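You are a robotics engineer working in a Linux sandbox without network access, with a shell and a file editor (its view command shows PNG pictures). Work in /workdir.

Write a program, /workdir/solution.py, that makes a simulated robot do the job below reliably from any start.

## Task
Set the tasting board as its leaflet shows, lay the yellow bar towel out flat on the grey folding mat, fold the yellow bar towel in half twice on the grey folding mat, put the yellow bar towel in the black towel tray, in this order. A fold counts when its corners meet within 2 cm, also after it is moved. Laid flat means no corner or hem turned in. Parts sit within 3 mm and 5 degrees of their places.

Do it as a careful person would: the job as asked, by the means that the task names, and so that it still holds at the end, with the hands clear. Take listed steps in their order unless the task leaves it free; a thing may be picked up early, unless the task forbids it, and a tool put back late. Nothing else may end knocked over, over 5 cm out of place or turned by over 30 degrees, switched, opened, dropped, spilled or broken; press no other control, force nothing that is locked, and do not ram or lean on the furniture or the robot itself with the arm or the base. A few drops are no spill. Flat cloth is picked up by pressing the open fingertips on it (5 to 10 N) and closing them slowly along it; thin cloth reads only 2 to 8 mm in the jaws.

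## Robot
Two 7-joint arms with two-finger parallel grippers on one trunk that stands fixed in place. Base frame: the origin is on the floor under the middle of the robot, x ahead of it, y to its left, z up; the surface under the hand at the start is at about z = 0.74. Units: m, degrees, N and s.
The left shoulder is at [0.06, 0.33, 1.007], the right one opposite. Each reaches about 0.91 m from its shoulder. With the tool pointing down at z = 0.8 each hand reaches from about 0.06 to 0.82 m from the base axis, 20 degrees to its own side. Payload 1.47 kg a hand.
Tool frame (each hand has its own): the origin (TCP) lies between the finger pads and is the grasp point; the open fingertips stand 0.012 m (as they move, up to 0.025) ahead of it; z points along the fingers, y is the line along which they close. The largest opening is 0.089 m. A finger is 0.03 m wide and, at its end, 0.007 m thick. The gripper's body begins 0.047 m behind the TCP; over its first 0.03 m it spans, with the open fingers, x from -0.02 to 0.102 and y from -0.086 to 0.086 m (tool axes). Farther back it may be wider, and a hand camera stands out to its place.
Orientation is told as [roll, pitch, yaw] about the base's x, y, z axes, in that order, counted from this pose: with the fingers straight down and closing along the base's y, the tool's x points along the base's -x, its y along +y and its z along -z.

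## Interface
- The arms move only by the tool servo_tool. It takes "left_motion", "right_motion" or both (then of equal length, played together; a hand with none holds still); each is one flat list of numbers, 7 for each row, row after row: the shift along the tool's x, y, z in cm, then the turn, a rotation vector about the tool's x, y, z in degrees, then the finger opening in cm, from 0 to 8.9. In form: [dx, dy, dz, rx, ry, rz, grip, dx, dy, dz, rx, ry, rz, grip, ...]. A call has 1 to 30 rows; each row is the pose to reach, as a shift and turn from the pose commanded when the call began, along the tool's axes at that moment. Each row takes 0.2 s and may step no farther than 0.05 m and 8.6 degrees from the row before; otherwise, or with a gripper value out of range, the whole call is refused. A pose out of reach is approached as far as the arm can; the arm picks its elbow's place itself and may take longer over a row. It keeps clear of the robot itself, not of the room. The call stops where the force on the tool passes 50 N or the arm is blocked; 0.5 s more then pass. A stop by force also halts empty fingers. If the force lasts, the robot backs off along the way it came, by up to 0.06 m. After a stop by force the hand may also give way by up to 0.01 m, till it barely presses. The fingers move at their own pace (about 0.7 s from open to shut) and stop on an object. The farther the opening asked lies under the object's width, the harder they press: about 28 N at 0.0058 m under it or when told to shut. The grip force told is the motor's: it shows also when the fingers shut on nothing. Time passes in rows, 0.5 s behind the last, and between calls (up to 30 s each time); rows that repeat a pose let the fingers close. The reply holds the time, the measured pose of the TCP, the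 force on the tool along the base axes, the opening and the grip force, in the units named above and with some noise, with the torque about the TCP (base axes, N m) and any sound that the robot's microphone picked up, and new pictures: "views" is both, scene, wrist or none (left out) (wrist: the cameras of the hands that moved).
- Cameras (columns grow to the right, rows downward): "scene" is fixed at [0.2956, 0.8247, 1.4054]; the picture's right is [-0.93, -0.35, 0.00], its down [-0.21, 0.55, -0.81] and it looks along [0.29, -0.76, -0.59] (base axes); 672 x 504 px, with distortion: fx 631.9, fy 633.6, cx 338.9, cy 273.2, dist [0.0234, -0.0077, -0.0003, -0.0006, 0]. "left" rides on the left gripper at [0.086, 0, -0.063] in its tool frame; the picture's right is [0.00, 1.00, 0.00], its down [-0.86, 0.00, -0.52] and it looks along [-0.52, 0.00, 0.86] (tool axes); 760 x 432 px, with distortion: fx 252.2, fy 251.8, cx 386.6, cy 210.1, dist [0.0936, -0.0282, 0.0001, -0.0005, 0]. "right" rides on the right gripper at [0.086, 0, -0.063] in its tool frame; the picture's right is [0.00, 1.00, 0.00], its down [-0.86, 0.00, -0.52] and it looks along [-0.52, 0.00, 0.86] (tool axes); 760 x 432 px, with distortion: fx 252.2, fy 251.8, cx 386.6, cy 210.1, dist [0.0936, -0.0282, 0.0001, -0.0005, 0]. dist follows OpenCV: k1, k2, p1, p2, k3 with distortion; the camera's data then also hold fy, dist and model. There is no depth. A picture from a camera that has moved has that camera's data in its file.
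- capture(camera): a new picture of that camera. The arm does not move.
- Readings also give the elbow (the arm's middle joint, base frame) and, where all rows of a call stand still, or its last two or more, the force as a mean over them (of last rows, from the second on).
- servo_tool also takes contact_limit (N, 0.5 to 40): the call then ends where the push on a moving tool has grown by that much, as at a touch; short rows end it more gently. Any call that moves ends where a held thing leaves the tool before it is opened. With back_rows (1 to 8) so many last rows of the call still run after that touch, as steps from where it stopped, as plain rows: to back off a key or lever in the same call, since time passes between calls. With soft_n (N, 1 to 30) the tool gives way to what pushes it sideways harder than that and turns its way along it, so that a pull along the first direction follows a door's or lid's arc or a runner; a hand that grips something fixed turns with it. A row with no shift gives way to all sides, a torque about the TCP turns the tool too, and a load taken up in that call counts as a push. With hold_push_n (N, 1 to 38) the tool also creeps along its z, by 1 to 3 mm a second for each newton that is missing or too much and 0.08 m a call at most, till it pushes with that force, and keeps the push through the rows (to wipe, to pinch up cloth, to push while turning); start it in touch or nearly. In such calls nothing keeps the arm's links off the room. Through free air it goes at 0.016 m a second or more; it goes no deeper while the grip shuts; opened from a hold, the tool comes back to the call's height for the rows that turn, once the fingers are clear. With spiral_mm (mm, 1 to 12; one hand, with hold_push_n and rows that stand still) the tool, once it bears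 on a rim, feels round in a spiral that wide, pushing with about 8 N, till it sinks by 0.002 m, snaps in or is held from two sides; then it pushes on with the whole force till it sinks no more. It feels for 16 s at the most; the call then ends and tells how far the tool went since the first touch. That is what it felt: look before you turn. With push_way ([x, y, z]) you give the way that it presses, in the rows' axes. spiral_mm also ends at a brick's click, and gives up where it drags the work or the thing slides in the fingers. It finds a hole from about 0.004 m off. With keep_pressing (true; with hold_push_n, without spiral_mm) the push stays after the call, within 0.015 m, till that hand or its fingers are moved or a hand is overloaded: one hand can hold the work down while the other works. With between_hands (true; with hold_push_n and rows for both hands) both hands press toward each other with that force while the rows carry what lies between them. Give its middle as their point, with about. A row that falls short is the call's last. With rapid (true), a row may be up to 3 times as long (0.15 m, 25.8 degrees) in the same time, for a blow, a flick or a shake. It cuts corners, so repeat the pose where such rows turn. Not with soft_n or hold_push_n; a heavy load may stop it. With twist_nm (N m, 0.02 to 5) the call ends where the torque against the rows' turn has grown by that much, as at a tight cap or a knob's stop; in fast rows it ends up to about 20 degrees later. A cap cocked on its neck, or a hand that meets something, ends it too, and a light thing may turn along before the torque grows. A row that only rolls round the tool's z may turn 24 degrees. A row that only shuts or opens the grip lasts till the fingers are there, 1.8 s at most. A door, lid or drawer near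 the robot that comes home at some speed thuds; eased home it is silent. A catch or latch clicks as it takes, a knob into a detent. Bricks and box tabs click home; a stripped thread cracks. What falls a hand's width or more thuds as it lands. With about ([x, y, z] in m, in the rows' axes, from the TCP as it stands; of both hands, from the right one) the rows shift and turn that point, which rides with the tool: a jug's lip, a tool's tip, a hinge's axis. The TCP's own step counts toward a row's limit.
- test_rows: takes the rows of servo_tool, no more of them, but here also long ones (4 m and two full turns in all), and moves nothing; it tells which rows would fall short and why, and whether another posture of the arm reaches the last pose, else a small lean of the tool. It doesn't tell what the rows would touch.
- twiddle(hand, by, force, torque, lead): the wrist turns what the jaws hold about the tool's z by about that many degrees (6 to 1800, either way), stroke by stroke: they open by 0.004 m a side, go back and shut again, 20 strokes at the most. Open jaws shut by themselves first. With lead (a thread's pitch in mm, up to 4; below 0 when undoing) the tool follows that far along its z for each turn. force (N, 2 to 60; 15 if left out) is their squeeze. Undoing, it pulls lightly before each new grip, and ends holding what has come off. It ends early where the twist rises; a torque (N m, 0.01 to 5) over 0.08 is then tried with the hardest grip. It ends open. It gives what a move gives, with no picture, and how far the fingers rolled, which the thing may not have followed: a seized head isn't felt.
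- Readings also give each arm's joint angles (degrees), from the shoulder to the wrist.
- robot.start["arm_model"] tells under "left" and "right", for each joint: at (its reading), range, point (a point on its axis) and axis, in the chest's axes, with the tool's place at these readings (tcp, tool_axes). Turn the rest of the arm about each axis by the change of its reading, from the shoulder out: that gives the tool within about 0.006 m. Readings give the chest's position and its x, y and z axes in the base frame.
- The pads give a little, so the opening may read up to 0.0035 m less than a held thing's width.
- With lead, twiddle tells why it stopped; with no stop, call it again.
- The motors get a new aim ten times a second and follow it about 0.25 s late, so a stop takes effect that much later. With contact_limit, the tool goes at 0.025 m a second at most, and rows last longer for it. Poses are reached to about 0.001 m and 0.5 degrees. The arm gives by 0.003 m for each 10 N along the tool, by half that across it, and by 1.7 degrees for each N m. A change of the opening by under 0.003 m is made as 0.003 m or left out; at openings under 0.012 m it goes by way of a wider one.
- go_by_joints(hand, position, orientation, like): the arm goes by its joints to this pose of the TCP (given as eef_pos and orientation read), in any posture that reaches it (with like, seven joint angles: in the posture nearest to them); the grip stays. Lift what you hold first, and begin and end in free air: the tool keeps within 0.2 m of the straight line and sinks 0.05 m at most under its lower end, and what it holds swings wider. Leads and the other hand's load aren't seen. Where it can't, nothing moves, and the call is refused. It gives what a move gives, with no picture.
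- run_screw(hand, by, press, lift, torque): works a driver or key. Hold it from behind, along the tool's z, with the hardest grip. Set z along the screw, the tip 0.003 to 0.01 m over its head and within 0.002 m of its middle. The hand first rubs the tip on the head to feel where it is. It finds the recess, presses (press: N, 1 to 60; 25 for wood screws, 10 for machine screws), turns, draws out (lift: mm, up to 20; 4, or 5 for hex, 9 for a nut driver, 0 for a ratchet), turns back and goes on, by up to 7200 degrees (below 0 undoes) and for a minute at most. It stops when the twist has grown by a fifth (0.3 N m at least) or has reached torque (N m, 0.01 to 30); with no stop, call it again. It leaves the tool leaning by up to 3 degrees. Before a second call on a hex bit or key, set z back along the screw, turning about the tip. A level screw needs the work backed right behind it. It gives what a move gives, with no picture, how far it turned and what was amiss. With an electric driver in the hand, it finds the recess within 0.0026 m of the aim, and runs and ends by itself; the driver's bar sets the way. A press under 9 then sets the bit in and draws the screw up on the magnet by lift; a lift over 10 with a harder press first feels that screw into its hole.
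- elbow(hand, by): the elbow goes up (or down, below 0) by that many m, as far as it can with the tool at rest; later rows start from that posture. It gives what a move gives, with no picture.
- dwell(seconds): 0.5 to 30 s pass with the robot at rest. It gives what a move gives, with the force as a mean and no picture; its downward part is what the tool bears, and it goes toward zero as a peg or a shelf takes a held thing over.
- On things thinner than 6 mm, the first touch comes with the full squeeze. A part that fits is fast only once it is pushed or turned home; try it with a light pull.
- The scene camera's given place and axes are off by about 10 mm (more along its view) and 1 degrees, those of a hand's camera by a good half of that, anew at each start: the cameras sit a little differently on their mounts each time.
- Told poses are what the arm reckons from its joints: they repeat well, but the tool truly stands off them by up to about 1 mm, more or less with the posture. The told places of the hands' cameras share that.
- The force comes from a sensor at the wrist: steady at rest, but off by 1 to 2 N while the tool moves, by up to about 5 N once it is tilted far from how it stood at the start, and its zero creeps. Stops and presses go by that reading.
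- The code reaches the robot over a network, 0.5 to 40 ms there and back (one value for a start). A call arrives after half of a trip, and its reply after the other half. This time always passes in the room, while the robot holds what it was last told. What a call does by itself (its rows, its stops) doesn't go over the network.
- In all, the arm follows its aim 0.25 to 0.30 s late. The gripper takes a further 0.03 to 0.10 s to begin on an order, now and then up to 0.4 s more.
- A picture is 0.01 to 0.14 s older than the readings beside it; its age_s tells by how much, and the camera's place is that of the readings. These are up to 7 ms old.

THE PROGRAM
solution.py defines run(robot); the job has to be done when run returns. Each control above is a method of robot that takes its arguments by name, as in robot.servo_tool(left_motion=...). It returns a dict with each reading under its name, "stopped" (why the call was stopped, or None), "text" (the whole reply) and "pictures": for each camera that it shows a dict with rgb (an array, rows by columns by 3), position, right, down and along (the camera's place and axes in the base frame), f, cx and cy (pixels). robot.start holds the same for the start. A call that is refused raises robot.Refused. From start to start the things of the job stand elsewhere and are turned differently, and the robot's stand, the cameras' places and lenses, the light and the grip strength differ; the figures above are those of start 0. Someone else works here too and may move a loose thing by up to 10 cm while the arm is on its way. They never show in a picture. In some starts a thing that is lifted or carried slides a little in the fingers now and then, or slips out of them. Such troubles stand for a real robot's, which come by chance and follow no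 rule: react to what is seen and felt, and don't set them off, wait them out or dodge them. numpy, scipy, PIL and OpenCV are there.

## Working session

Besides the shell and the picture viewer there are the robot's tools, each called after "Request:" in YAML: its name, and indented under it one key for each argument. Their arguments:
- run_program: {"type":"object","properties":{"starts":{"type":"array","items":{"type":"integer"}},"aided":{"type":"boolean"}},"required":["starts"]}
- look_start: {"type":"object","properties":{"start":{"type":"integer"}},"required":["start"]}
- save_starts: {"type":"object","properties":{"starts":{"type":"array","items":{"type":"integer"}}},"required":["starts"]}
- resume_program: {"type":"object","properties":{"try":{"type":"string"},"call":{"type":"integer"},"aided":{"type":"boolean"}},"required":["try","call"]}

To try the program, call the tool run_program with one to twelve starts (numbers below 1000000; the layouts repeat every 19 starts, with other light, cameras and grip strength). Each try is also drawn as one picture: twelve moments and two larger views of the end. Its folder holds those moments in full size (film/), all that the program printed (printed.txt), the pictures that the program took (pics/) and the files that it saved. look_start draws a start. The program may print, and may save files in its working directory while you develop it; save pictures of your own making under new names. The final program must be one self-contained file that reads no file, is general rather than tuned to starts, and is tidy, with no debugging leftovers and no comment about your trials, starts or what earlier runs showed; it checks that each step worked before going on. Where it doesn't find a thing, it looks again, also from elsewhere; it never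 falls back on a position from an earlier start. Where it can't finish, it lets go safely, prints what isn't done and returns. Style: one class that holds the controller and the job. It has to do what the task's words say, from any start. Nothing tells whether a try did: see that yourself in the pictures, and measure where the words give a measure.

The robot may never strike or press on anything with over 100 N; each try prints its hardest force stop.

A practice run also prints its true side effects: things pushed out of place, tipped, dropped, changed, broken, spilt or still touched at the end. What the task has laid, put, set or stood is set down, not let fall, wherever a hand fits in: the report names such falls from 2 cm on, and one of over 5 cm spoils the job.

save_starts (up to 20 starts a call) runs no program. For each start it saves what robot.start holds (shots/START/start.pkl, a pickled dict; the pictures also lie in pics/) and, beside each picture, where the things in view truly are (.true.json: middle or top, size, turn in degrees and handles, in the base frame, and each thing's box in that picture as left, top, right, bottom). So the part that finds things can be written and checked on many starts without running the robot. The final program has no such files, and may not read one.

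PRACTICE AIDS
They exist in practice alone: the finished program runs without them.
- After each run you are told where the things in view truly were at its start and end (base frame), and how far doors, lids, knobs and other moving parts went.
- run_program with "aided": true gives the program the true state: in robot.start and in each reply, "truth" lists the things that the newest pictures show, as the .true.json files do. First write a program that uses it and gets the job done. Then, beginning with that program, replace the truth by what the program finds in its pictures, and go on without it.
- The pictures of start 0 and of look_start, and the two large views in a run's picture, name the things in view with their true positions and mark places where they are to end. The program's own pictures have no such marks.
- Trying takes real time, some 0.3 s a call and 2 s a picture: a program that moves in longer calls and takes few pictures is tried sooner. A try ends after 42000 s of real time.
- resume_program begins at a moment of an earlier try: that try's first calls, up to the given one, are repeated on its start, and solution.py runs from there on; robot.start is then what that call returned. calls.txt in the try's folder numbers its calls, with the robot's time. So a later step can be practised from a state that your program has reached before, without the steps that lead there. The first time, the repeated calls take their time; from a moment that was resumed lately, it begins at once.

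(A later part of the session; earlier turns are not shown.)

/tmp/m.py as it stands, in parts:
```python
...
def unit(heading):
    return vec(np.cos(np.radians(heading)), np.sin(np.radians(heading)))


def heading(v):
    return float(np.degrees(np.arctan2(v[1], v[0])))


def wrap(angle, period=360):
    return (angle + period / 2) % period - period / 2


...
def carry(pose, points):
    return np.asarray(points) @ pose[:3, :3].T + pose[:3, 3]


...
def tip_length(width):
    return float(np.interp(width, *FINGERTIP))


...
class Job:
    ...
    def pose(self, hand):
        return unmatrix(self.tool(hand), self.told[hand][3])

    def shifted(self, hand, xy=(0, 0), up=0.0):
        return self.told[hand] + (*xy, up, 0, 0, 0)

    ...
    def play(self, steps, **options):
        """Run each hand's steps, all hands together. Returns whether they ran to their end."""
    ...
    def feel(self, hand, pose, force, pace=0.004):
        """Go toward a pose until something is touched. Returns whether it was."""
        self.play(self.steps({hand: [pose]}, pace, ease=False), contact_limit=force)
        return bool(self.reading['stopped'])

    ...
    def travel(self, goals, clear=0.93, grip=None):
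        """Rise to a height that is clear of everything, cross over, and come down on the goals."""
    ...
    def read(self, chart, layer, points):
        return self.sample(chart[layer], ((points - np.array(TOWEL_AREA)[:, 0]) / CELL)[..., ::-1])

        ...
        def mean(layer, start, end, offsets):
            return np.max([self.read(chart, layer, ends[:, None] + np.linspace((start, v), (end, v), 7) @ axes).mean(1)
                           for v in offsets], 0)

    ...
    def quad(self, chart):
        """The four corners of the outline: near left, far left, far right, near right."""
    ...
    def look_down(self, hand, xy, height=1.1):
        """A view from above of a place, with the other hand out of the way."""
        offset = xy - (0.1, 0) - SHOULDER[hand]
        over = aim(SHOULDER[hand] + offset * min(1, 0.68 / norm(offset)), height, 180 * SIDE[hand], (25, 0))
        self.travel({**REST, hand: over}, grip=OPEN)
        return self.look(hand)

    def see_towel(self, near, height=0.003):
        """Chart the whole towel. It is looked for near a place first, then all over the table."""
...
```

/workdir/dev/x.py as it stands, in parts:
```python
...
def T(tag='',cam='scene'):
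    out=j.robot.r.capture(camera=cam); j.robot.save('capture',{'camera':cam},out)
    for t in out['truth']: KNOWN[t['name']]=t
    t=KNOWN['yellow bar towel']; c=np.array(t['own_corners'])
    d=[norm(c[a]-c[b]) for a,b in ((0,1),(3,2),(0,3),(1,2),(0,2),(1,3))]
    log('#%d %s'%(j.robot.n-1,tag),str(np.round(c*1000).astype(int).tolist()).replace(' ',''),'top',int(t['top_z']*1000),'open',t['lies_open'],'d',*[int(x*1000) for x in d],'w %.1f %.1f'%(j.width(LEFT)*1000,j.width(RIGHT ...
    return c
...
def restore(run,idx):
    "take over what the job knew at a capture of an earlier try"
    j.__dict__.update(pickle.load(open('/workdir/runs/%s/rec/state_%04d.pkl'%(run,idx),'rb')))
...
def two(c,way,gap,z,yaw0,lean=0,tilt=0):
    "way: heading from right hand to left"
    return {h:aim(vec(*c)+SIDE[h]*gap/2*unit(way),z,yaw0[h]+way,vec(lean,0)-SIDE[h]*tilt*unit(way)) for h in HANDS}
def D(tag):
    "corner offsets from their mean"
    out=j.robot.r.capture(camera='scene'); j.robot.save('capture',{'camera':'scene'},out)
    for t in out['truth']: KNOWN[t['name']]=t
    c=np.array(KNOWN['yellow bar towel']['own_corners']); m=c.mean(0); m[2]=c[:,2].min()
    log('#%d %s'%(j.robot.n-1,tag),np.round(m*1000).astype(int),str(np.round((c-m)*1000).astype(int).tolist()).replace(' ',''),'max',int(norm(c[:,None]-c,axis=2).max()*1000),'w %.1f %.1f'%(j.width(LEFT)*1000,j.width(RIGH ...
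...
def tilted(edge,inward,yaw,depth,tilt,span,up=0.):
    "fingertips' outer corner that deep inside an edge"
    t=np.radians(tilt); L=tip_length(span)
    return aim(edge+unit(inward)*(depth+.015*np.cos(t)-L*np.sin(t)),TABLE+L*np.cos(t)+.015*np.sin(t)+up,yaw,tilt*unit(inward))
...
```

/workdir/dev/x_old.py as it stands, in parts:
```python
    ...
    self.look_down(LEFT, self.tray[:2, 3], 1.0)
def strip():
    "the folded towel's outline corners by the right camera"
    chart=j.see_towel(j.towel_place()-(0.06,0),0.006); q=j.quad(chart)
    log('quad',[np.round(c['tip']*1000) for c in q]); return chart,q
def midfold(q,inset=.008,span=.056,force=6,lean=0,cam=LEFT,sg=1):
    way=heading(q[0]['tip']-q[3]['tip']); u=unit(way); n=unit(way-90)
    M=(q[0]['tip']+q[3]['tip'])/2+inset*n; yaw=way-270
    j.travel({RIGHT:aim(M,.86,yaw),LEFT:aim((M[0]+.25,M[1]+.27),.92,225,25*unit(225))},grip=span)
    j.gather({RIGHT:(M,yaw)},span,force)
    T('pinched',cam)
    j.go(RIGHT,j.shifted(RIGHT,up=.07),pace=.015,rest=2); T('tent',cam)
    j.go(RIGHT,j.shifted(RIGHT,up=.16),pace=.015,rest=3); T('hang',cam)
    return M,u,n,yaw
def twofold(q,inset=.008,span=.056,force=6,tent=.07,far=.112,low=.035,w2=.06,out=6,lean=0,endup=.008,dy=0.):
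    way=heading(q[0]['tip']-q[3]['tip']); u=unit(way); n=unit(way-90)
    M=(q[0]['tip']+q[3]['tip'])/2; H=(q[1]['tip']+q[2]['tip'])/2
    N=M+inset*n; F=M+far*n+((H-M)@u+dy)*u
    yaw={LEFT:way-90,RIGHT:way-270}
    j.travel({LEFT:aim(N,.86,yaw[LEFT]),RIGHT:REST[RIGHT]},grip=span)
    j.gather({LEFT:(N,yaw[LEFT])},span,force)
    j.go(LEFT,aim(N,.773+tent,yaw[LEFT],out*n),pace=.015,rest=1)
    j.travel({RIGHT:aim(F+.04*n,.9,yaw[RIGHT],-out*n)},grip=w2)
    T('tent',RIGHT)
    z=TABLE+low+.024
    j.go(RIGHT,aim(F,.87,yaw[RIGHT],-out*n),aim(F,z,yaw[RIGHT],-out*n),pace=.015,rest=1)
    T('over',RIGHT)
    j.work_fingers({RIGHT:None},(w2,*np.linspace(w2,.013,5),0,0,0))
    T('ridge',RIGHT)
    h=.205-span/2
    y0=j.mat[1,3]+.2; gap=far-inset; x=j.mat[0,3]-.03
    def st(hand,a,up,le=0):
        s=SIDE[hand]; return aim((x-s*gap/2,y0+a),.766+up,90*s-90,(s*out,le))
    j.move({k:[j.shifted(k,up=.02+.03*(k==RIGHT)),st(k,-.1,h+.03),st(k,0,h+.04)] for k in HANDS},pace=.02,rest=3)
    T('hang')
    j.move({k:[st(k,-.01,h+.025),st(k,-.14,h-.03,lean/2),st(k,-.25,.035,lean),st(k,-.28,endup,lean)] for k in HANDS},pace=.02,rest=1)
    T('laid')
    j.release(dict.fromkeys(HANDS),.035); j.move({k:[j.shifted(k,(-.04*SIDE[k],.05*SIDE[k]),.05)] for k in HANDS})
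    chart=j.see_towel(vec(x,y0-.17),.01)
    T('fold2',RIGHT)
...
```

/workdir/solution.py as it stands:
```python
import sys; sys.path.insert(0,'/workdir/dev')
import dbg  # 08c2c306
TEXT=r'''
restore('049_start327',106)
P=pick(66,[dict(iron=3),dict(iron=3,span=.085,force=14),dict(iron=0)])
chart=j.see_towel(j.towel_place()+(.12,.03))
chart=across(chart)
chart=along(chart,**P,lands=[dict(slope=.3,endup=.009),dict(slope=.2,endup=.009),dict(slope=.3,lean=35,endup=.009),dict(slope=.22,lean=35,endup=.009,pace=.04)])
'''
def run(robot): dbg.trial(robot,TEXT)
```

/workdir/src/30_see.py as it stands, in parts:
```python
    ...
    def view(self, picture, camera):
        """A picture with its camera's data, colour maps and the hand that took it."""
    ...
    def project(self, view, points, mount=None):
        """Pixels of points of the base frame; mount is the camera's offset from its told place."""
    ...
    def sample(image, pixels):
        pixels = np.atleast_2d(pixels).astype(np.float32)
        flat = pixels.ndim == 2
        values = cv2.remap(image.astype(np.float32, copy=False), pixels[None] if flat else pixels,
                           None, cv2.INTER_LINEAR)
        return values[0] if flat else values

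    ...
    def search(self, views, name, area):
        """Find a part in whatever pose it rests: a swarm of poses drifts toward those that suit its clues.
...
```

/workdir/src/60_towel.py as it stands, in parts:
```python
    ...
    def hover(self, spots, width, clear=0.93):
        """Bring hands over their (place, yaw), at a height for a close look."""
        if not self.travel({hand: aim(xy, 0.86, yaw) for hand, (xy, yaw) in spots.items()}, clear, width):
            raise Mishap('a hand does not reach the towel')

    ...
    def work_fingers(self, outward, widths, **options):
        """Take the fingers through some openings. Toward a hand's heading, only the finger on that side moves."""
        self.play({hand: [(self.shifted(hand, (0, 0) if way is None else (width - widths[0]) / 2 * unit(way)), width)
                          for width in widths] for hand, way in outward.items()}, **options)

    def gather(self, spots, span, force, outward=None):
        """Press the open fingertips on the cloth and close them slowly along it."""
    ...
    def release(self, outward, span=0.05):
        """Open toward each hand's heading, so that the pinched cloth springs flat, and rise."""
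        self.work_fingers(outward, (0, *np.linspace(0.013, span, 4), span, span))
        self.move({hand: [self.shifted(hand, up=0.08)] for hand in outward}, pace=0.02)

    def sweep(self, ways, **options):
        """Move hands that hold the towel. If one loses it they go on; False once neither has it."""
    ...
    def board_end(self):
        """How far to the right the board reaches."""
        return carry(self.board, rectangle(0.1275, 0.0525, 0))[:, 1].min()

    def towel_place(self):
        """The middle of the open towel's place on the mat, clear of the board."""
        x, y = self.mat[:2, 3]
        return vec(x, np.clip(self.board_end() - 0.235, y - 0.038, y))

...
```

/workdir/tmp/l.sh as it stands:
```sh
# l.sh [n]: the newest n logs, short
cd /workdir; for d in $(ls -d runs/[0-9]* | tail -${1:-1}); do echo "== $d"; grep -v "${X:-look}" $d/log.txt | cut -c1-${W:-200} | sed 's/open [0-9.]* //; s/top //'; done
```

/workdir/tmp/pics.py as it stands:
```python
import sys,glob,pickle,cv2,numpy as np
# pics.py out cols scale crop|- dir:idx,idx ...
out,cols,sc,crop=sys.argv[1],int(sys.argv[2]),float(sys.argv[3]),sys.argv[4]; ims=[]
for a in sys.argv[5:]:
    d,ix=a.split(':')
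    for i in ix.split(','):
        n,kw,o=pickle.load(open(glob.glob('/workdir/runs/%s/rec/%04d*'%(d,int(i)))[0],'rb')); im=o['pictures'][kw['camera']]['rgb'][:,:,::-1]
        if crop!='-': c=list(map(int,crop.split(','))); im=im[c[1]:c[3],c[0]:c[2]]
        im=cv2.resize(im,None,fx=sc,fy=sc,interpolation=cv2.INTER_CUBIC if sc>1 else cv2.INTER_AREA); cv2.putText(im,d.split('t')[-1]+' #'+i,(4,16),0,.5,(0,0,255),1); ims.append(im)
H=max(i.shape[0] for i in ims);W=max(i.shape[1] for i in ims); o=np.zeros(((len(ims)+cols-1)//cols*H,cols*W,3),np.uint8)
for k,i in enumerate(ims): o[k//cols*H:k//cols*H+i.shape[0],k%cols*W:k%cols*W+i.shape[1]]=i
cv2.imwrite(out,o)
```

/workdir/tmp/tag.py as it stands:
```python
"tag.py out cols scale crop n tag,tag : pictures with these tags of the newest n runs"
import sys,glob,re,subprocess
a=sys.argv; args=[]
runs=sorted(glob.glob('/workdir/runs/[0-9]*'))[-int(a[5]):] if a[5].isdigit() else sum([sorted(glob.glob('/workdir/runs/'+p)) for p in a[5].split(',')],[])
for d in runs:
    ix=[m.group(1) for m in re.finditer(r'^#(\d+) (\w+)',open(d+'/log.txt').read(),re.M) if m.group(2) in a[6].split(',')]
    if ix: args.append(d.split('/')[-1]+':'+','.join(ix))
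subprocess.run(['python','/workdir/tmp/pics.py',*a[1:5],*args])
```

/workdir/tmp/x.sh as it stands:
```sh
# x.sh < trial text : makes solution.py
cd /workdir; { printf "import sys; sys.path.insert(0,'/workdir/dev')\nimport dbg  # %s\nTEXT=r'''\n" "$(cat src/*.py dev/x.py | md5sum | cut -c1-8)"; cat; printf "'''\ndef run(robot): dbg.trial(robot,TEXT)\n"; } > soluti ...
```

```bash
cd /workdir; sed -n 1,125p src/30_see.py
```

```text
    # ------------------------------------------------------------------ pictures

    def look(self, camera):
        return self.view(self.robot.capture(camera=camera)['pictures'][camera], camera)

    def view(self, picture, camera):
        """A picture with its camera's data, colour maps and the hand that took it."""
        view = dict(picture, camera=camera, tool=self.tool(camera), width=self.width(camera))
        view['axes'] = np.array([picture['right'], picture['down'], picture['along']])
        view['image'] = cv2.GaussianBlur(picture['rgb'].astype(np.float32), (0, 0), 0.7)
        hue, sat, value = cv2.split(cv2.cvtColor(view['image'] / 255, cv2.COLOR_RGB2HSV))
        hue -= 8 * ramp(value, 0.92, 1) * (hue < 36)    # Glare turns orange toward yellow.
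        for name, (middle, spread, least) in HUES.items():
            view[name] = ramp(abs(wrap(hue - middle)), 1.5 * spread, spread) * ramp(sat, least / 2, least)
        view['white'] = ramp(sat, 0.24, 0.12) * ramp(value, 0.2, 0.35)
        weakest = view['image'].min(2)
        view['pale'] = view['white'] * ramp(weakest / np.percentile(weakest, 99.8), 0.4, 0.9)
        red, _, blue = cv2.split(view['image'])
        cool = (blue - red) / (blue + red + 30)
        view['blue'] = ramp(cool - np.percentile(cool, 90), -0.11, -0.05)
        view['dark'] = ramp(value / np.percentile(value, 70), 0.9, 0.4)
        slopes = [cv2.Sobel(view['image'], -1, *way) for way in ((1, 0), (0, 1))]
        view['edge'] = ramp(norm(np.dstack(slopes), axis=2) / 8, 3, 15)
        view['free'] = ~self.shadow(view, [(self.fingers(view['width']), view['tool'])])
        return view

    @staticmethod
    def fingers(width):
        tip = tip_length(width)
        return {'solids': [np.array([(x, side * (width / 2 + y), tip - back)
                                     for back, thick in ((0, 0.007), (0.04, 0.02), (0.075, 0.04))
                                     for x in (-0.015, 0.015) for y in (0, thick)]) for side in (1, -1)]}

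    def project(self, view, points, mount=None):
        """Pixels of points of the base frame; mount is the camera's offset from its told place."""
        mount = self.mount[view['camera']] if mount is None else mount
        seen = (np.asarray(points) - view['position']) @ view['axes'].T - mount[3:]
        seen = seen @ cv2.Rodrigues(mount[:3])[0]
        depth = np.maximum(seen[..., 2], 1e-3)
        x, y = seen[..., 0] / depth, seen[..., 1] / depth
        k1, k2, p1, p2, _ = view['dist']
        r2 = np.minimum(x * x + y * y, 3.2)
        gain = 1 + k1 * r2 + k2 * r2 * r2
        return np.stack([view['f'] * (x * gain + 2 * p1 * x * y + p2 * (r2 + 2 * x * x)) + view['cx'],
                         view['fy'] * (y * gain + p1 * (r2 + 2 * y * y) + 2 * p2 * x * y) + view['cy']], -1)

    @staticmethod
    def sample(image, pixels):
        pixels = np.atleast_2d(pixels).astype(np.float32)
        flat = pixels.ndim == 2
        values = cv2.remap(image.astype(np.float32, copy=False), pixels[None] if flat else pixels,
                           None, cv2.INTER_LINEAR)
        return values[0] if flat else values

    def shadow(self, view, things, margin=3):
        """Mask of the pixels that the given (shape, pose) pairs cover."""
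        mask = np.zeros(view['rgb'].shape[:2], np.uint8)
        for shape, pose in things:
            for solid in shape['solids']:
                pixels = np.clip(self.project(view, carry(pose, solid)), -5000, 5000)
                cv2.fillConvexPoly(mask, cv2.convexHull(pixels.round().astype(np.int32)), 1)
        return cv2.dilate(mask, np.ones((2 * margin + 1,) * 2, np.uint8)) > 0

    def outline(self, view, shape, pose):
        """Short pieces (start, end; own frame) of the edges that a shape shows in a view."""
        def pieces(line):
            counts = np.ceil(norm(np.diff(line, axis=0), axis=1) / shape['step'] + 1e-9).astype(int)
            marks = np.r_[0, np.cumsum(counts)]
            cuts = np.stack([np.interp(np.arange(marks[-1] + 1), marks, column) for column in line.T], 1)
            return np.stack([cuts[:-1], cuts[1:]], 1)

        def outside(edges, covers):
            for j in covers:
                corners = pixels[j][hulls[j]]
                sides = np.roll(corners, -1, 0) - corners
                offsets = self.project(view, carry(pose, edges.mean(1)))[:, None] - corners
                beyond = offsets[..., 0] * sides[:, 1] - offsets[..., 1] * sides[:, 0]
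                edges = edges[(beyond > 0.3 * norm(sides, axis=1)).any(1)]
            return edges

        solids = shape['solids']
        pixels = [self.project(view, carry(pose, solid)).astype(np.float32) for solid in solids]
        hulls = [cv2.convexHull(corners, returnPoints=False).ravel() for corners in pixels]
        every = range(len(solids))
        return np.concatenate(
            [outside(pieces(line), [j for j in every if solids[j][0, 2] >= line[0, 2]]) for line in shape['lines']]
            + [outside(pieces(solids[i][np.r_[hulls[i], hulls[i][0]]]), [j for j in every if j != i]) for i in every])

    def match(self, view, edges, free, reach, slide):
        """For each piece of edge the nearest edge in the picture: its pixel, normal and weight."""
        start, end = self.project(view, edges).transpose(1, 0, 2)
        middle, along = (start + end) / 2, end - start
        normal = along[:, ::-1] * (1, -1) / (norm(along, axis=1, keepdims=True) + 1e-9)
        shown = (self.sample(free, middle) > 0.99) & (norm(along, axis=1) > 0.5)
        shown &= ((middle > 4) & (middle < vec(*free.shape[::-1]) - 5)).all(1)
        if slide and shown.any():
            shifts = np.array(list(itertools.product(range(-slide, slide + 1), repeat=2)))
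            spots = middle[shown] + shifts[:, None]
            step = self.sample(view['image'], spots + normal[shown]) - self.sample(view['image'], spots - normal[shown])
            middle = middle + shifts[np.minimum(norm(step, axis=-1), 40).mean(1).argmax()]
        offsets = np.arange(-reach - 1, reach + 1.01, 0.5)
        profile = self.sample(view['image'], middle[:, None] + normal[:, None] * offsets[:, None])
        slope = norm(profile[:, 2:] - profile[:, :-2], axis=-1)
        before, here, after, offsets = slope[:, :-2], slope[:, 1:-1], slope[:, 2:], offsets[2:-2]
        peak = (here >= before) & (here >= after)
        best = np.arange(len(here)), (np.minimum(here, 30) * peak * np.exp(-(offsets / reach) ** 2)).argmax(1)
        bend = np.minimum(before[best] - 2 * here[best] + after[best], -1e-3)
        offset = offsets[best[1]] + 0.25 * (before[best] - after[best]) / bend * peak[best]
        weight = ramp(here[best], 3, 12) * peak[best]
        return (middle + normal * offset[:, None])[shown], normal[shown], weight[shown], shown

    def fit(self, views, shape, pose, slack, reaches=(4, 3, 2, 2, 1.5), slide=0, hiders=(), calibrate=False):
        """Move a shape till its edges lie on those in the views.

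        slack tells how far it may go along and about its own axes (m, degrees). With calibrate, the
        camera's mount is fitted too. Returns the pose and the share of its edges that were found,
        counted in the direction that has fewest.
        """
        def moved(x):
            step = np.eye(4)
            step[:3, :3], step[:3, 3] = cv2.Rodrigues(np.radians(x[3:6]))[0], x[:3]
            return pose @ step

        def misfit(x):
            return np.concatenate([((self.project(view, carry(moved(x), points), x[6:]) - found) * normal).sum(1)
```

```bash
cd /workdir; cat tmp/reg.py | head -30; sed -n 160,256p src/30_see.py | grep -n "def level" -A12; cat > tmp/ld.py <<'E'
"load src and a recorded capture"
import glob,pickle,numpy as np
np.set_printoptions(precision=3,suppress=True,linewidth=200)
exec(''.join(open(f).read() for f in sorted(glob.glob('/workdir/src/*.py'))))
Job.note=lambda s,*a:None
def load(run,idx):
    d='/workdir/runs/%s/rec/'%run
    j=Job.__new__(Job); j.__dict__.update(pickle.load(open(d+'state_%04d.pkl'%idx,'rb')))
    n,kw,o=pickle.load(open(d+'%04d_capture.pkl'%idx,'rb'))
    k=idx-1
    while True:
        r=pickle.load(open(glob.glob(d+'%04d_*'%k)[0],'rb'))[2]; k-=1
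        if 'left_eef_pos' in r: break
    j.reading=r; return j,j.view(o['pictures'][kw['camera']],kw['camera']),o
def captures(run): return sorted(int(f.split('/')[-1][:4]) for f in glob.glob('/workdir/runs/%s/rec/*_capture.pkl'%run))
E
cat > tmp/t3.py <<'E'
exec(open('/workdir/tmp/ld.py').read())
import re
for d in sorted(glob.glob('/workdir/runs/049*')):
    run=d.split('/')[-1]; L=open(d+'/log.txt').read()
    m=re.search(r'#(\d+) look right.*\n  t\d+ flat',L); j,v,o=load(run,int(m.group(1)))
    xs=np.arange(-.24,-.17,.001); out=[]
    for ys in (np.arange(-.2,-.1,.005),np.arange(.1,.2,.005)):
        P=carry(j.mat,np.array([[(x,y,0) for y in ys] for x in xs]))
        b=j.sample(v['blue'],j.project(v,P)).mean(1); out.append(round(xs[np.argmax(b>.5)],3))
    print(run,j.mat[:2,3],round(heading(j.mat[:2,0]),1),out)
E
python tmp/t3.py
```

```text
"offline check of the surveys in recorded runs"
from ch import *
import os,re
def surveys(d):
    caps=sorted(int(os.path.basename(f)[:4]) for f in glob.glob('/workdir/runs/%s/rec/*_capture.pkl'%d))
    rows=[]
    for i in caps:
        n,kw,o=pickle.load(open(glob.glob('/workdir/runs/%s/rec/%04d*'%(d,i))[0],'rb'))
        p=o['pictures'][kw['camera']]; rows.append((i,kw['camera'],p['position'],o.get('truth') or []))
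    out=[];k=0
    while k<len(rows)-3:
        if all(r[1]=='left' and 1.1<r[2][2]<1.135 for r in rows[k:k+4]) and abs(rows[k][2][1]-.104)<.02: out.append(rows[k:k+4]); k+=4
        else: k+=1
    return out,caps
for d in sys.argv[1:]:
    S,caps=surveys(d)
    for s in S[:3]:
        ix=[r[0] for r in s]; truth={t['name']:t for r in s for t in r[3]}
        later=[c for c in caps if c>ix[-1]+7] or [ix[-1]]
        j=load(d,later[0])[0] if ix[0]<12 else load(d,ix[-1])[0]; views=[load(d,i)[1] for i in ix]
        if ix[0]<12: j.parts={}
        j.held=None; res=[]
        for name,(shape,colour,_) in PARTS.items():
            p=j.find_part(views,name)
            if p is None: res.append('%s:NONE'%name); continue
            t=min((t for t in truth.values() if t.get('centre') or t.get('top')),key=lambda t:norm(np.array((t.get('centre') or t.get('top'))[:2])-p[:2,3]),default=None)
            e=norm(np.array((t.get('centre') or t.get('top'))[:2])-p[:2,3])*1000 if t else -1
            pts=carry(p,np.vstack([c[2] for c in shape['clues'][:2]])); am=lambda k:sum(j.sample(v[k]*v['free'],j.project(v,pts)).sum() for v in views)
            sc=max([s for q,s in j.candidates(views,shape,colour,4) if norm(q[:2,3]-p[:2,3])<.012]+[0])
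            res.append('%s e%.0f s%.0f c%.0f q%.0f'%(name[0]+name.split()[-1][0],e,100*j.fit_part(views,name,p)[1],100*am(colour)/am('free'),100*sc))
049_start324 [ 0.42 -0.2 ] -0.1 [np.float64(-0.24), np.float64(-0.192)]
049_start325 [ 0.42 -0.2 ] 0.1 [np.float64(-0.186), np.float64(-0.192)]
049_start326 [ 0.42 -0.2 ] -0.1 [np.float64(-0.24), np.float64(-0.192)]
049_start327 [ 0.471 -0.2  ] -0.0 [np.float64(-0.24), np.float64(-0.193)]
049_start329 [ 0.47 -0.2 ] -0.1 [np.float64(-0.24), np.float64(-0.191)]
049_start332 [ 0.47  -0.101] -0.0 [np.float64(-0.184), np.float64(-0.187)]
049_start333 [ 0.419 -0.099] -0.1 [np.float64(-0.24), np.float64(-0.191)]
049_start334 [ 0.42  -0.201] 0.1 [np.float64(-0.185), np.float64(-0.192)]
049_start337 [ 0.42 -0.2 ] -0.1 [np.float64(-0.24), np.float64(-0.191)]
049_start339 [ 0.42 -0.2 ] -0.1 [np.float64(-0.24), np.float64(-0.19)]
049_start340 [ 0.42  -0.199] 0.1 [np.float64(-0.24), np.float64(-0.193)]
049_start341 [ 0.421 -0.099] 0.1 [np.float64(-0.185), np.float64(-0.189)]
```

```bash
cd /workdir; cat >> dev/x.py <<'E'
def brink(): return j.mat[0,3]-.19
def lengthwise(chart,over=.035,inset=.022,y=None):
    q=j.quad(chart); l=(q[0]['tip']+q[1]['tip'])/2; r=(q[2]['tip']+q[3]['tip'])/2; way=heading(l-r); u=unit(way)
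    spots={LEFT:(l-inset*u,way),RIGHT:(r+inset*u,way-360)}
    j.hover(spots,.05); j.gather(spots,.05,6)
    gap=norm(l-r)-2*inset; c=(l+r)/2; yaw0={LEFT:0,RIGHT:-360}; drop=.111
    y=min(j.mat[1,3]+.17,j.board_end()-.07) if y is None else y
    end=vec(brink()+.045+gap/2,y); top=end-(0,.21)
    P=[two(c+s*(top-c),way+s*(180-way),gap,.766+up,yaw0) for s,up in ((0,.5*drop),(.05,drop+.02),*((s,drop+.035) for s in (.2,.4,.6,.8,1)))]
    for p,s in zip(P,(0,0,.2,.4,.6,.8,1)): p[LEFT][5]=p[RIGHT][5]=-25*s
    j.sweep({h:[p[h] for p in P] for h in HANDS},pace=.025,rest=4)
    T('hang1')
    P=[two(end+d,180,gap,.766+up,yaw0) for d,up in (((0,-.205),drop+.012),((0,-.1),drop-.025),((0,-.03),.03),((-.01,-.005),.012),((-.045-over+inset,0),.005))]
    for p,s in zip(P,(1,.8,.3,0,0)): p[LEFT][5]=p[RIGHT][5]=-25*s
    j.sweep({h:[p[h] for p in P] for h in HANDS},pace=.02,rest=1)
    T('laid1')
    j.release(dict.fromkeys(HANDS),.03)
    chart=j.see_towel(vec(j.mat[0,3],y-.05),.006); T('fold1',RIGHT)
    return chart
def jaw(tip,way,tilt,width,yaw):
    "the lower finger's inner tip edge at a point"
    t=np.radians(tilt); u=unit(way); z=np.r_[np.sin(t)*u,-np.cos(t)]; n=np.r_[np.cos(t)*u,np.sin(t)]
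    p=vec(*tip)+n*width/2-z*tip_length(width)
    return aim(p,p[2],yaw,tilt*u)
def scoop(y,tilt=55,yaw=90,w=.07,gap=.009,z=.744):
    x=brink()-gap; J=lambda dx,z,w=w:jaw((x+dx,y,z),0,tilt,w,yaw)
    j.travel({RIGHT:REST[RIGHT]})
    j.go(LEFT,aim(j.told[LEFT],1.0,j.told[LEFT][3]),aim((x-.03,y),.9,yaw),J(-.05,.8),J(-.05,.70),J(0,.70),grip=w,rest=1,pace=.03)
    T('under',LEFT)
    j.go(LEFT,J(0,z),pace=.01,rest=1)
    T('raised',LEFT)
    j.play({LEFT:[(J(0,z,k),k) for k in (*np.linspace(w,.013,8),0,0,0,0)]})
    T('shut',LEFT)
    return vec(x,y)
def cfold(y,L=.384,x0=None,tilt=45,yaw=90):
    xe=brink(); x0=j.mat[0,3]-.13 if x0 is None else x0
    J=lambda x,h,t,w=0:jaw((x,y,.74+h),0,t,w,yaw)
    j.go(LEFT,J(xe-.02,.1,35),J(xe-.04,.3,10),J(xe-.04,L+.02,0),pace=.025,rest=4)
    T('hang2')
    j.go(LEFT,J(xe-.04,L-.04,0),J(x0+.29,.15,0),J(x0+.27,.12,0),pace=.02,rest=2)
    T('half2')
    j.go(LEFT,J(x0+.2,.115,10),J(x0+.12,.085,25),pace=.02,rest=2)
    c=T('over2',LEFT)
    free=c[np.argsort(c[:,2])[:2],:2].mean(0); x0,y=free; log('free',free)
    j.go(LEFT,J(x0+.06,.04,tilt),J(x0+.41-L,.014,tilt),pace=.015,rest=2)
    T('laid2',LEFT)
    x=x0+.41-L
    j.play({LEFT:[(J(x,.014,tilt,k),k) for k in (0,.013,.025,.035,.035)]})
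    j.go(LEFT,J(x-.035,.016,tilt,.035),J(x-.05,.08,tilt,.035),pace=.01)
    j.travel(REST); D('fold2')
E
sh tmp/x.sh <<'E'
restore('049_start327',106)
chart=j.see_towel(j.towel_place()+(.12,.03))
chart=lengthwise(chart)
q=j.quad(chart); log('quad',[np.round(c['tip']*1000) for c in q])
y=(q[0]['tip'][1]+q[3]['tip'][1])/2
scoop(y)
cfold(y)
j.look_down(RIGHT,vec(j.mat[0,3],y),1.0); T('end',RIGHT)
E
```

```text
(no output)
```

Request:
resume_program:
  try: "049_start327"
  call: 106
  aided: true

```text
start 327: the program ran to its end; ended at 324 s after 46 calls; force stops 0; side effects: none; picture: runs/069_start327/film.png
truly, at the start (base frame, m): tasting board middle [0.545, 0.254, 0.752], turned -91.0 degrees; orange tasting cup middle [0.428, 0.137, 0.766], turned 104.0 degrees; orange name sign middle [0.337, 0.277, 0.78], turned -70.0 degrees; green tasting cup middle [0.415, 0.376, 0.766], turned -69.0 degrees; green name sign middle [0.43, 0.064, 0.78], turned -18.0 degrees; purple tasting cup middle [0.448, 0.215, 0.766], turned 86.0 degrees; purple name sign middle [0.389, 0.293, 0.78], turned 67.0 degrees; cocoa shaker middle [0.351, 0.099, 0.769], turned -8.0 degrees; yellow bar towel middle [0.739, -0.107, 0.744], its own corners [[0.697, 0.081, 0.741], [0.761, -0.061, 0.743], [0.754, -0.193, 0.744], [0.694, 0.014, 0.742]], 44% lying open; grey folding mat top [0.47, -0.2, 0.74], turned 90.0 degrees; black towel tray inside top [0.72, 0.255, 0.744], turned 90.0 degrees; black towel tray middle [0.72, 0.255, 0.752], turned -90.0 degrees
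truly, at the end (base frame, m): tasting board middle [0.545, 0.254, 0.752], turned -91.0 degrees; orange tasting cup middle [0.428, 0.137, 0.766], turned 104.0 degrees; orange name sign middle [0.337, 0.277, 0.78], turned -70.0 degrees; green tasting cup middle [0.415, 0.376, 0.766], turned -69.0 degrees; green name sign middle [0.43, 0.064, 0.78], turned -18.0 degrees; purple tasting cup middle [0.448, 0.215, 0.766], turned 86.0 degrees; purple name sign middle [0.389, 0.293, 0.78], turned 67.0 degrees; cocoa shaker middle [0.351, 0.099, 0.769], turned -8.0 degrees; yellow bar towel middle [0.448, -0.086, 0.74], its own corners [[0.658, -0.146, 0.745], [0.655, -0.144, 0.744], [0.268, -0.141, 0.713], [0.263, -0.148, 0.718]], 49% lying open; grey folding mat top [0.47, -0.2, 0.74], turned 90.0 degrees; black towel tray inside top [0.72, 0.255, 0.744], turned 90.0 degrees
```

```bash
cd /workdir; sh tmp/l.sh 1; python tmp/tag.py tmp/a.png 4 0.6 - 1 hang1,laid1,fold1,under,raised,shut,hang2,half2,over2,laid2,end
```

```text
== runs/069_start327
  t249 gather [2.8, 2.8]
#11 !! ['left hand out of reach, approached as far as the arm can: row 19 (row 19: joint 1 at its end (1 is at the shoulder); short by 0.008 m and 2.0 degrees)']
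#12 !! ['left hand out of reach, approached as far as the arm can: row 1 (row 1: joint 1 at its end (1 is at the shoulder); short by 0.023 m and 7.0 degrees)']
#13 !! ['left hand out of reach, approached as far as the arm can: row 1 (row 1: joint 1 at its end (1 is at the shoulder); short by 0.022 m and 6.0 degrees)']
#14 hang1 [[715,-267,779],[709,-235,775],[308,-219,775],[306,-242,774]] 906 d 32 23 409 401 409 403 w 2.8 2.8
#15 !! ['left hand out of reach, approached as far as the arm can: row 1 (row 1: joint 1 at its end (1 is at the shoulder); short by 0.004 m and 0.0 degrees)']
#17 laid1 [[658,-145,745],[656,-143,744],[258,-140,717],[257,-146,722]] 763 d 3 7 401 398 401 399 w 2.8 2.8
#22 fold1 [[658,-146,745],[655,-144,744],[268,-141,712],[264,-148,718]] 756 d 3 10 394 388 391 391 w 88.7 88.7
quad [array([280., -15.]), array([653., -13.]), array([ 656., -145.]), array([ 276., -151.])]
#25 !! ["left hand out of reach, approached as far as the arm can: row 2 (row 2: the arm would meet the robot's body; short by 0.021 m and 0.0 degrees)"]
#26 under [[658,-146,745],[655,-144,744],[268,-141,712],[264,-148,718]] 756 d 3 10 394 388 391 391 w 70.1 88.7
#28 raised [[658,-146,745],[655,-144,744],[268,-141,712],[264,-148,718]] 756 d 3 10 394 388 391 391 w 70.1 88.7
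#30 shut [[658,-146,745],[655,-144,744],[268,-141,712],[264,-148,718]] 756 d 3 10 394 388 391 391 w 0.0 88.7
#32 hang2 [[658,-146,745],[655,-144,744],[268,-141,712],[264,-148,718]] 756 d 3 10 394 388 391 391 w 0.0 88.7
#35 half2 [[658,-146,745],[655,-144,744],[268,-141,712],[264,-148,718]] 756 d 3 10 394 388 391 391 w 0.0 88.7
#37 over2 [[658,-146,745],[655,-144,744],[268,-141,712],[264,-148,718]] 756 d 3 10 394 388 391 391 w 0.0 88.7
free [ 0.266 -0.144]
#39 laid2 [[658,-146,745],[655,-144,744],[268,-141,712],[264,-148,718]] 756 d 3 10 394 388 391 391 w 0.0 88.7
#43 fold2 [ 461 -145  713] [[197,-1,32],[194,1,31],[-193,4,0],[-198,-3,5]] max 395 w 34.7 88.7
#46 end [[658,-146,745],[655,-144,744],[268,-141,713],[263,-148,718]] 756 d 3 9 395 388 391 392 w 88.7 88.7
```

View /workdir/tmp/a.png

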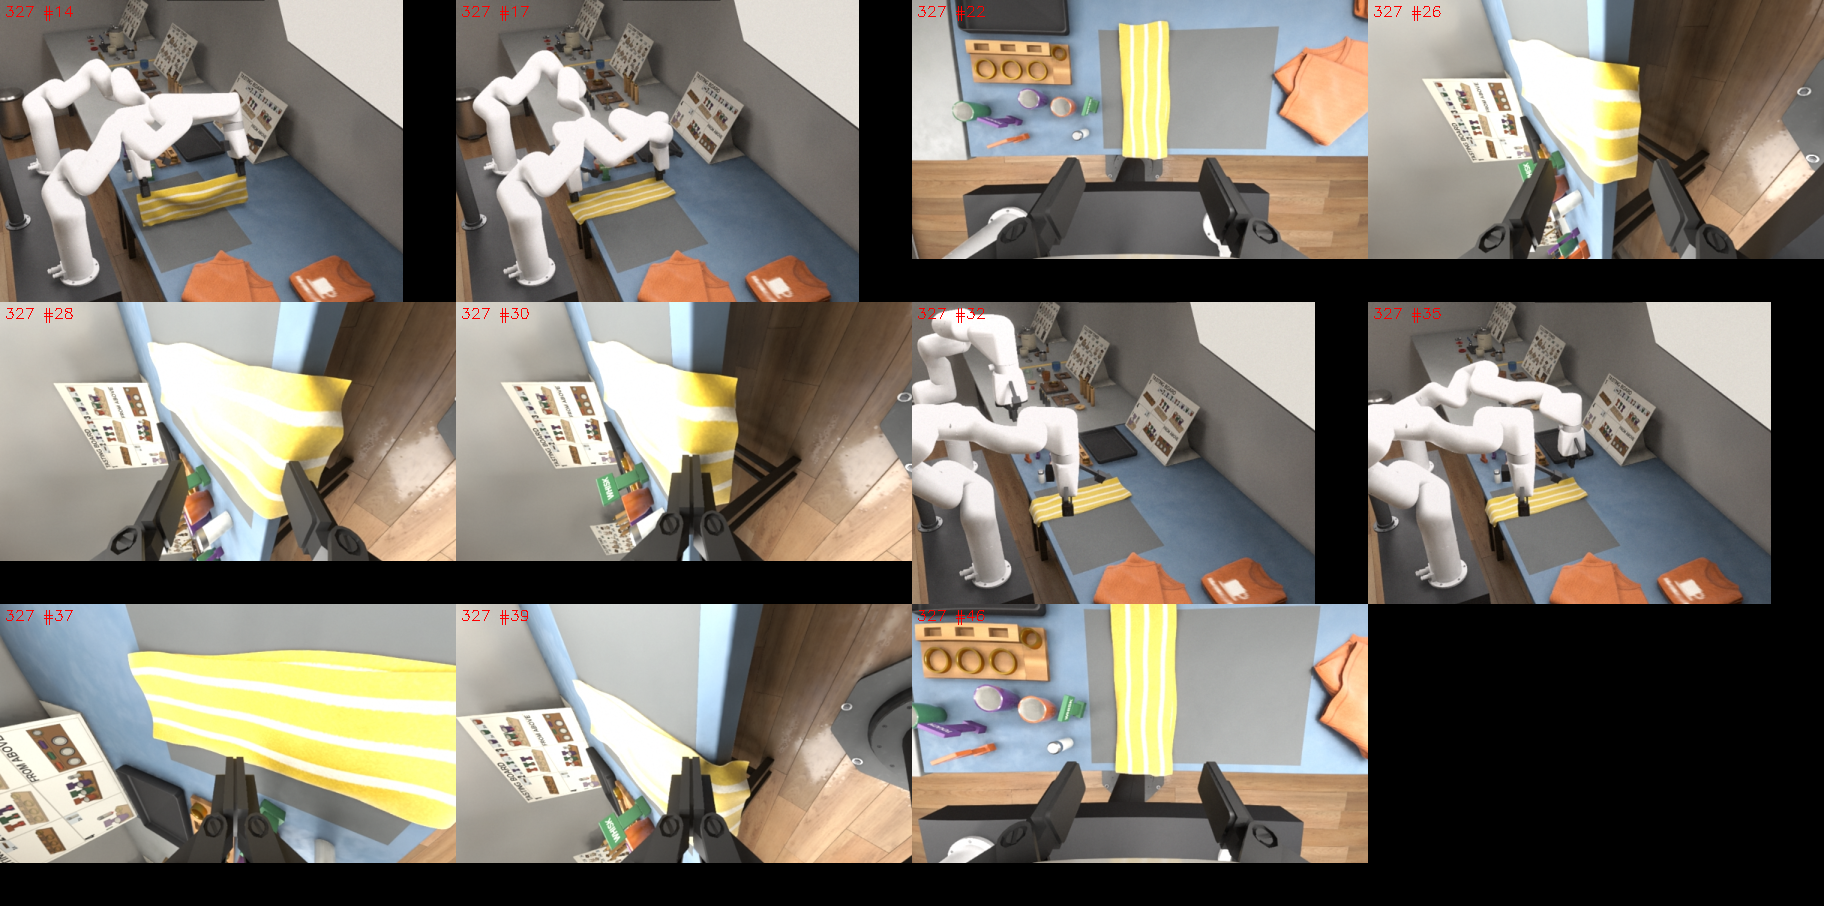

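```bash
cd /workdir; python - <<'E'
s=open('dev/x.py').read()
s=s[:s.index('def scoop(')]+'''def strip():
    chart=j.see_towel(j.towel_place()-(0.06,0),0.006); q=j.quad(chart)
    log('quad',[np.round(c['tip']*1000) for c in q]); return chart,q
def scoop(hand,E,way,at=.085,lean=12,span=.085,shut=.04,force=10,tilt=58,w=.035,depth=.028,cam=None):
    other=LEFT if hand==RIGHT else RIGHT; u=unit(way); yaw=180*SIDE[hand]+wrap(way-90,180); ay=270*SIDE[other]+wrap(way-90,180)
    J=lambda d,z,k=w:jaw((*(E+d*u),z),way,tilt,k,yaw)
    A=tilted(E+at*u,way+180,ay,0,lean,span); U=lambda up:A+(0,0,up,0,0,0)
    j.travel({other:U(.1),hand:aim(E-.12*u,.9,yaw,30*u)},grip=span)
    j.go(other,U(.025)); j.feel(other,U(-.01),2)
    j.work_fingers({other:None},(span,span,*np.linspace(span,shut,8),shut),hold_push_n=force)
    j.go(hand,J(-.04,.80),J(-.03,.757),grip=w,rest=1,pace=.03)
    j.feel(hand,J(-.03,.735),2); z=j.pose(hand)[2]-J(0,0)[2]; log('  tip z',z)
    j.go(hand,J(-.02,z+.0015),rest=1)
    T('mouth',hand)
    r=j.feel(hand,J(depth,z+.0015),4); log('  stopped',r,(j.pose(hand)-J(depth,z+.0015))[:3]*1000)
    T('under',hand)
    j.work_fingers({hand:None},(w,.025,.013,0,0,0,0))
    T('shut',hand)
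    j.work_fingers({other:None},(shut,*np.linspace(shut,span-.01,5)),hold_push_n=2)
    j.go(other,j.shifted(other,.03*u,.1),pace=.02); j.travel({other:REST[other]})
    T('held',hand)
    return yaw
def flip(E,way,yaw,L=.382,tilt=30):
    u=unit(way); hand=RIGHT
    J=lambda d,h,t,w=0,E=E:jaw((*(E+d*u),.74+h),way,t,w,yaw)
    j.go(hand,J(.02,.08,40),J(.0,.23,5),pace=.025,rest=3)
    T('hang2')
    j.go(hand,J(-.02,.15,0),J(0.01,.125,0),J(.08,.115,-10),J(.16,.085,-20),pace=.02,rest=2)
    c=T('over2',hand)
    F=c[np.argsort(c[:,2])[:2],:2].mean(0); F=F-.068*unit(way-90); log('free',F)
    d=L-.41
    j.go(hand,J(d-.035,.04,-tilt,0,F),J(d,.014,-tilt,0,F),pace=.015,rest=2)
    T('laid2',hand)
    K=lambda d,h,k:jaw((*(F+d*u),.74+h),way+180,tilt,k,yaw)
    j.play({hand:[(K(d,.014,k),k) for k in (0,.013,.025,.035,.035)]})
    j.go(hand,K(d+.035,.016,.035),K(d+.05,.08,.035),pace=.01)
    j.travel(REST); D('fold2')
'''
open('dev/x.py','w').write(s)
E
sh tmp/x.sh <<'E'
restore('049_start327',120)
chart,q=strip()
E=(q[2]['tip']+q[3]['tip'])/2; way=heading(q[0]['tip']+q[1]['tip']-2*E)
yaw=scoop(RIGHT,E,way)
flip(E,way,yaw)
j.look_down(RIGHT,E+(0,.1),1.0); T('end',RIGHT)
E
```

```text
(no output)
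```

Request:
resume_program:
  try: "049_start327"
  call: 120
  aided: true

```text
start 327: the program ran to its end; ended at 343 s after 40 calls; force stops 0; side effects: none; picture: runs/070_start327/film.png
truly, at the start (base frame, m): tasting board middle [0.545, 0.254, 0.752], turned -91.0 degrees; orange tasting cup middle [0.428, 0.137, 0.766], turned 104.0 degrees; orange name sign middle [0.337, 0.277, 0.78], turned -70.0 degrees; green tasting cup middle [0.415, 0.376, 0.766], turned -69.0 degrees; green name sign middle [0.43, 0.064, 0.78], turned -18.0 degrees; purple tasting cup middle [0.448, 0.215, 0.766], turned 86.0 degrees; purple name sign middle [0.389, 0.293, 0.78], turned 67.0 degrees; cocoa shaker middle [0.351, 0.099, 0.769], turned -8.0 degrees; yellow bar towel middle [0.739, -0.107, 0.744], its own corners [[0.697, 0.081, 0.741], [0.761, -0.061, 0.743], [0.754, -0.193, 0.744], [0.694, 0.014, 0.742]], 44% lying open; grey folding mat top [0.47, -0.2, 0.74], turned 90.0 degrees; black towel tray inside top [0.72, 0.255, 0.744], turned 90.0 degrees; black towel tray middle [0.72, 0.255, 0.752], turned -90.0 degrees
truly, at the end (base frame, m): tasting board middle [0.545, 0.254, 0.752], turned -91.0 degrees; orange tasting cup middle [0.428, 0.137, 0.766], turned 104.0 degrees; orange name sign middle [0.337, 0.277, 0.78], turned -70.0 degrees; green tasting cup middle [0.415, 0.376, 0.766], turned -69.0 degrees; green name sign middle [0.43, 0.064, 0.78], turned -18.0 degrees; purple tasting cup middle [0.448, 0.215, 0.766], turned 86.0 degrees; purple name sign middle [0.389, 0.293, 0.78], turned 67.0 degrees; cocoa shaker middle [0.351, 0.099, 0.769], turned -8.0 degrees; yellow bar towel middle [0.407, -0.27, 0.746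], its own corners [[0.53, -0.276, 0.741], [0.432, -0.219, 0.771], [0.474, -0.166, 0.751], [0.475, -0.16, 0.742]], 33% lying open; grey folding mat top [0.47, -0.2, 0.74], turned 90.0 degrees; black towel tray inside top [0.72, 0.255, 0.744], turned 90.0 degrees; orange t-shirt middle [0.459, -0.6, 0.748], its own corners (two of the hem, then the upper outer ends) [[0.487, -0.587, 0.748], [0.565, -0.509, 0.754], [0.536, -0.826, 0.741], [0.56, -0.535, 0.747]], the middle of its top edge [0.582, -0.572, 0.742], 45% lying open
```

```bash
cd /workdir; sh tmp/l.sh 1; python tmp/tag.py tmp/a.png 3 0.75 - 1 mouth,under,shut,held,hang2,over2,laid2,end
```

```text
== runs/070_start327
quad [array([349.,   7.]), array([480.,  -6.]), array([ 482., -415.]), array([ 347., -409.])]
#3 !! ['left hand out of reach, approached as far as the arm can: row 21 (row 21: the arm is stretched; short by 0.017 m and 1.0 degrees)']
#6 !! ['left hand out of reach, approached as far as the arm can: row 9 (row 9: the arm is stretched; short by 0.009 m and 0.0 degrees)']
  tip z 0.753
#16 mouth [[457,-421,743],[462,-417,753],[478,-18,752],[479,-15,742]] 768 d 11 10 406 399 403 402 w 38.1 35.3
  stopped False [ 0.323  1.108 -0.1  ]
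#18 under [[446,-416,744],[450,-409,751],[478,-18,752],[479,-15,742]] 774 d 10 10 402 392 399 395 w 38.1 35.3
#20 shut [[451,-423,744],[436,-397,756],[478,-18,752],[479,-15,742]] 779 d 32 10 408 381 405 384 w 38.1 1.9
#23 !! ['left hand out of reach, approached as far as the arm can: row 3 (row 3: the arm is stretched; short by 0.03 m and 6.0 degrees)']
#27 held [[453,-424,744],[440,-398,759],[478,-18,752],[479,-15,742]] 779 d 32 10 409 381 406 385 w 75.3 1.9
#29 hang2 [[379,-502,839],[439,-445,949],[474,-170,751],[475,-164,743]] 987 d 137 10 364 340 356 350 w 75.3 1.9
#31 over2 [[495,-364,763],[436,-292,807],[474,-170,751],[475,-164,743]] 845 d 102 10 201 139 195 148 w 75.3 1.9
free [ 0.407 -0.167]
#33 laid2 [[529,-278,741],[434,-225,766],[474,-166,751],[475,-160,742]] 780 d 111 10 129 72 125 80 w 75.3 1.9
#37 fold2 [ 478 -205  741] [[52,-71,0],[-46,-14,30],[-4,39,10],[-3,45,1]] max 128 w 75.3 34.7
#40 end [[530,-276,741],[432,-219,771],[474,-166,751],[475,-160,742]] 773 d 117 10 128 70 123 78 w 88.7 88.3
```

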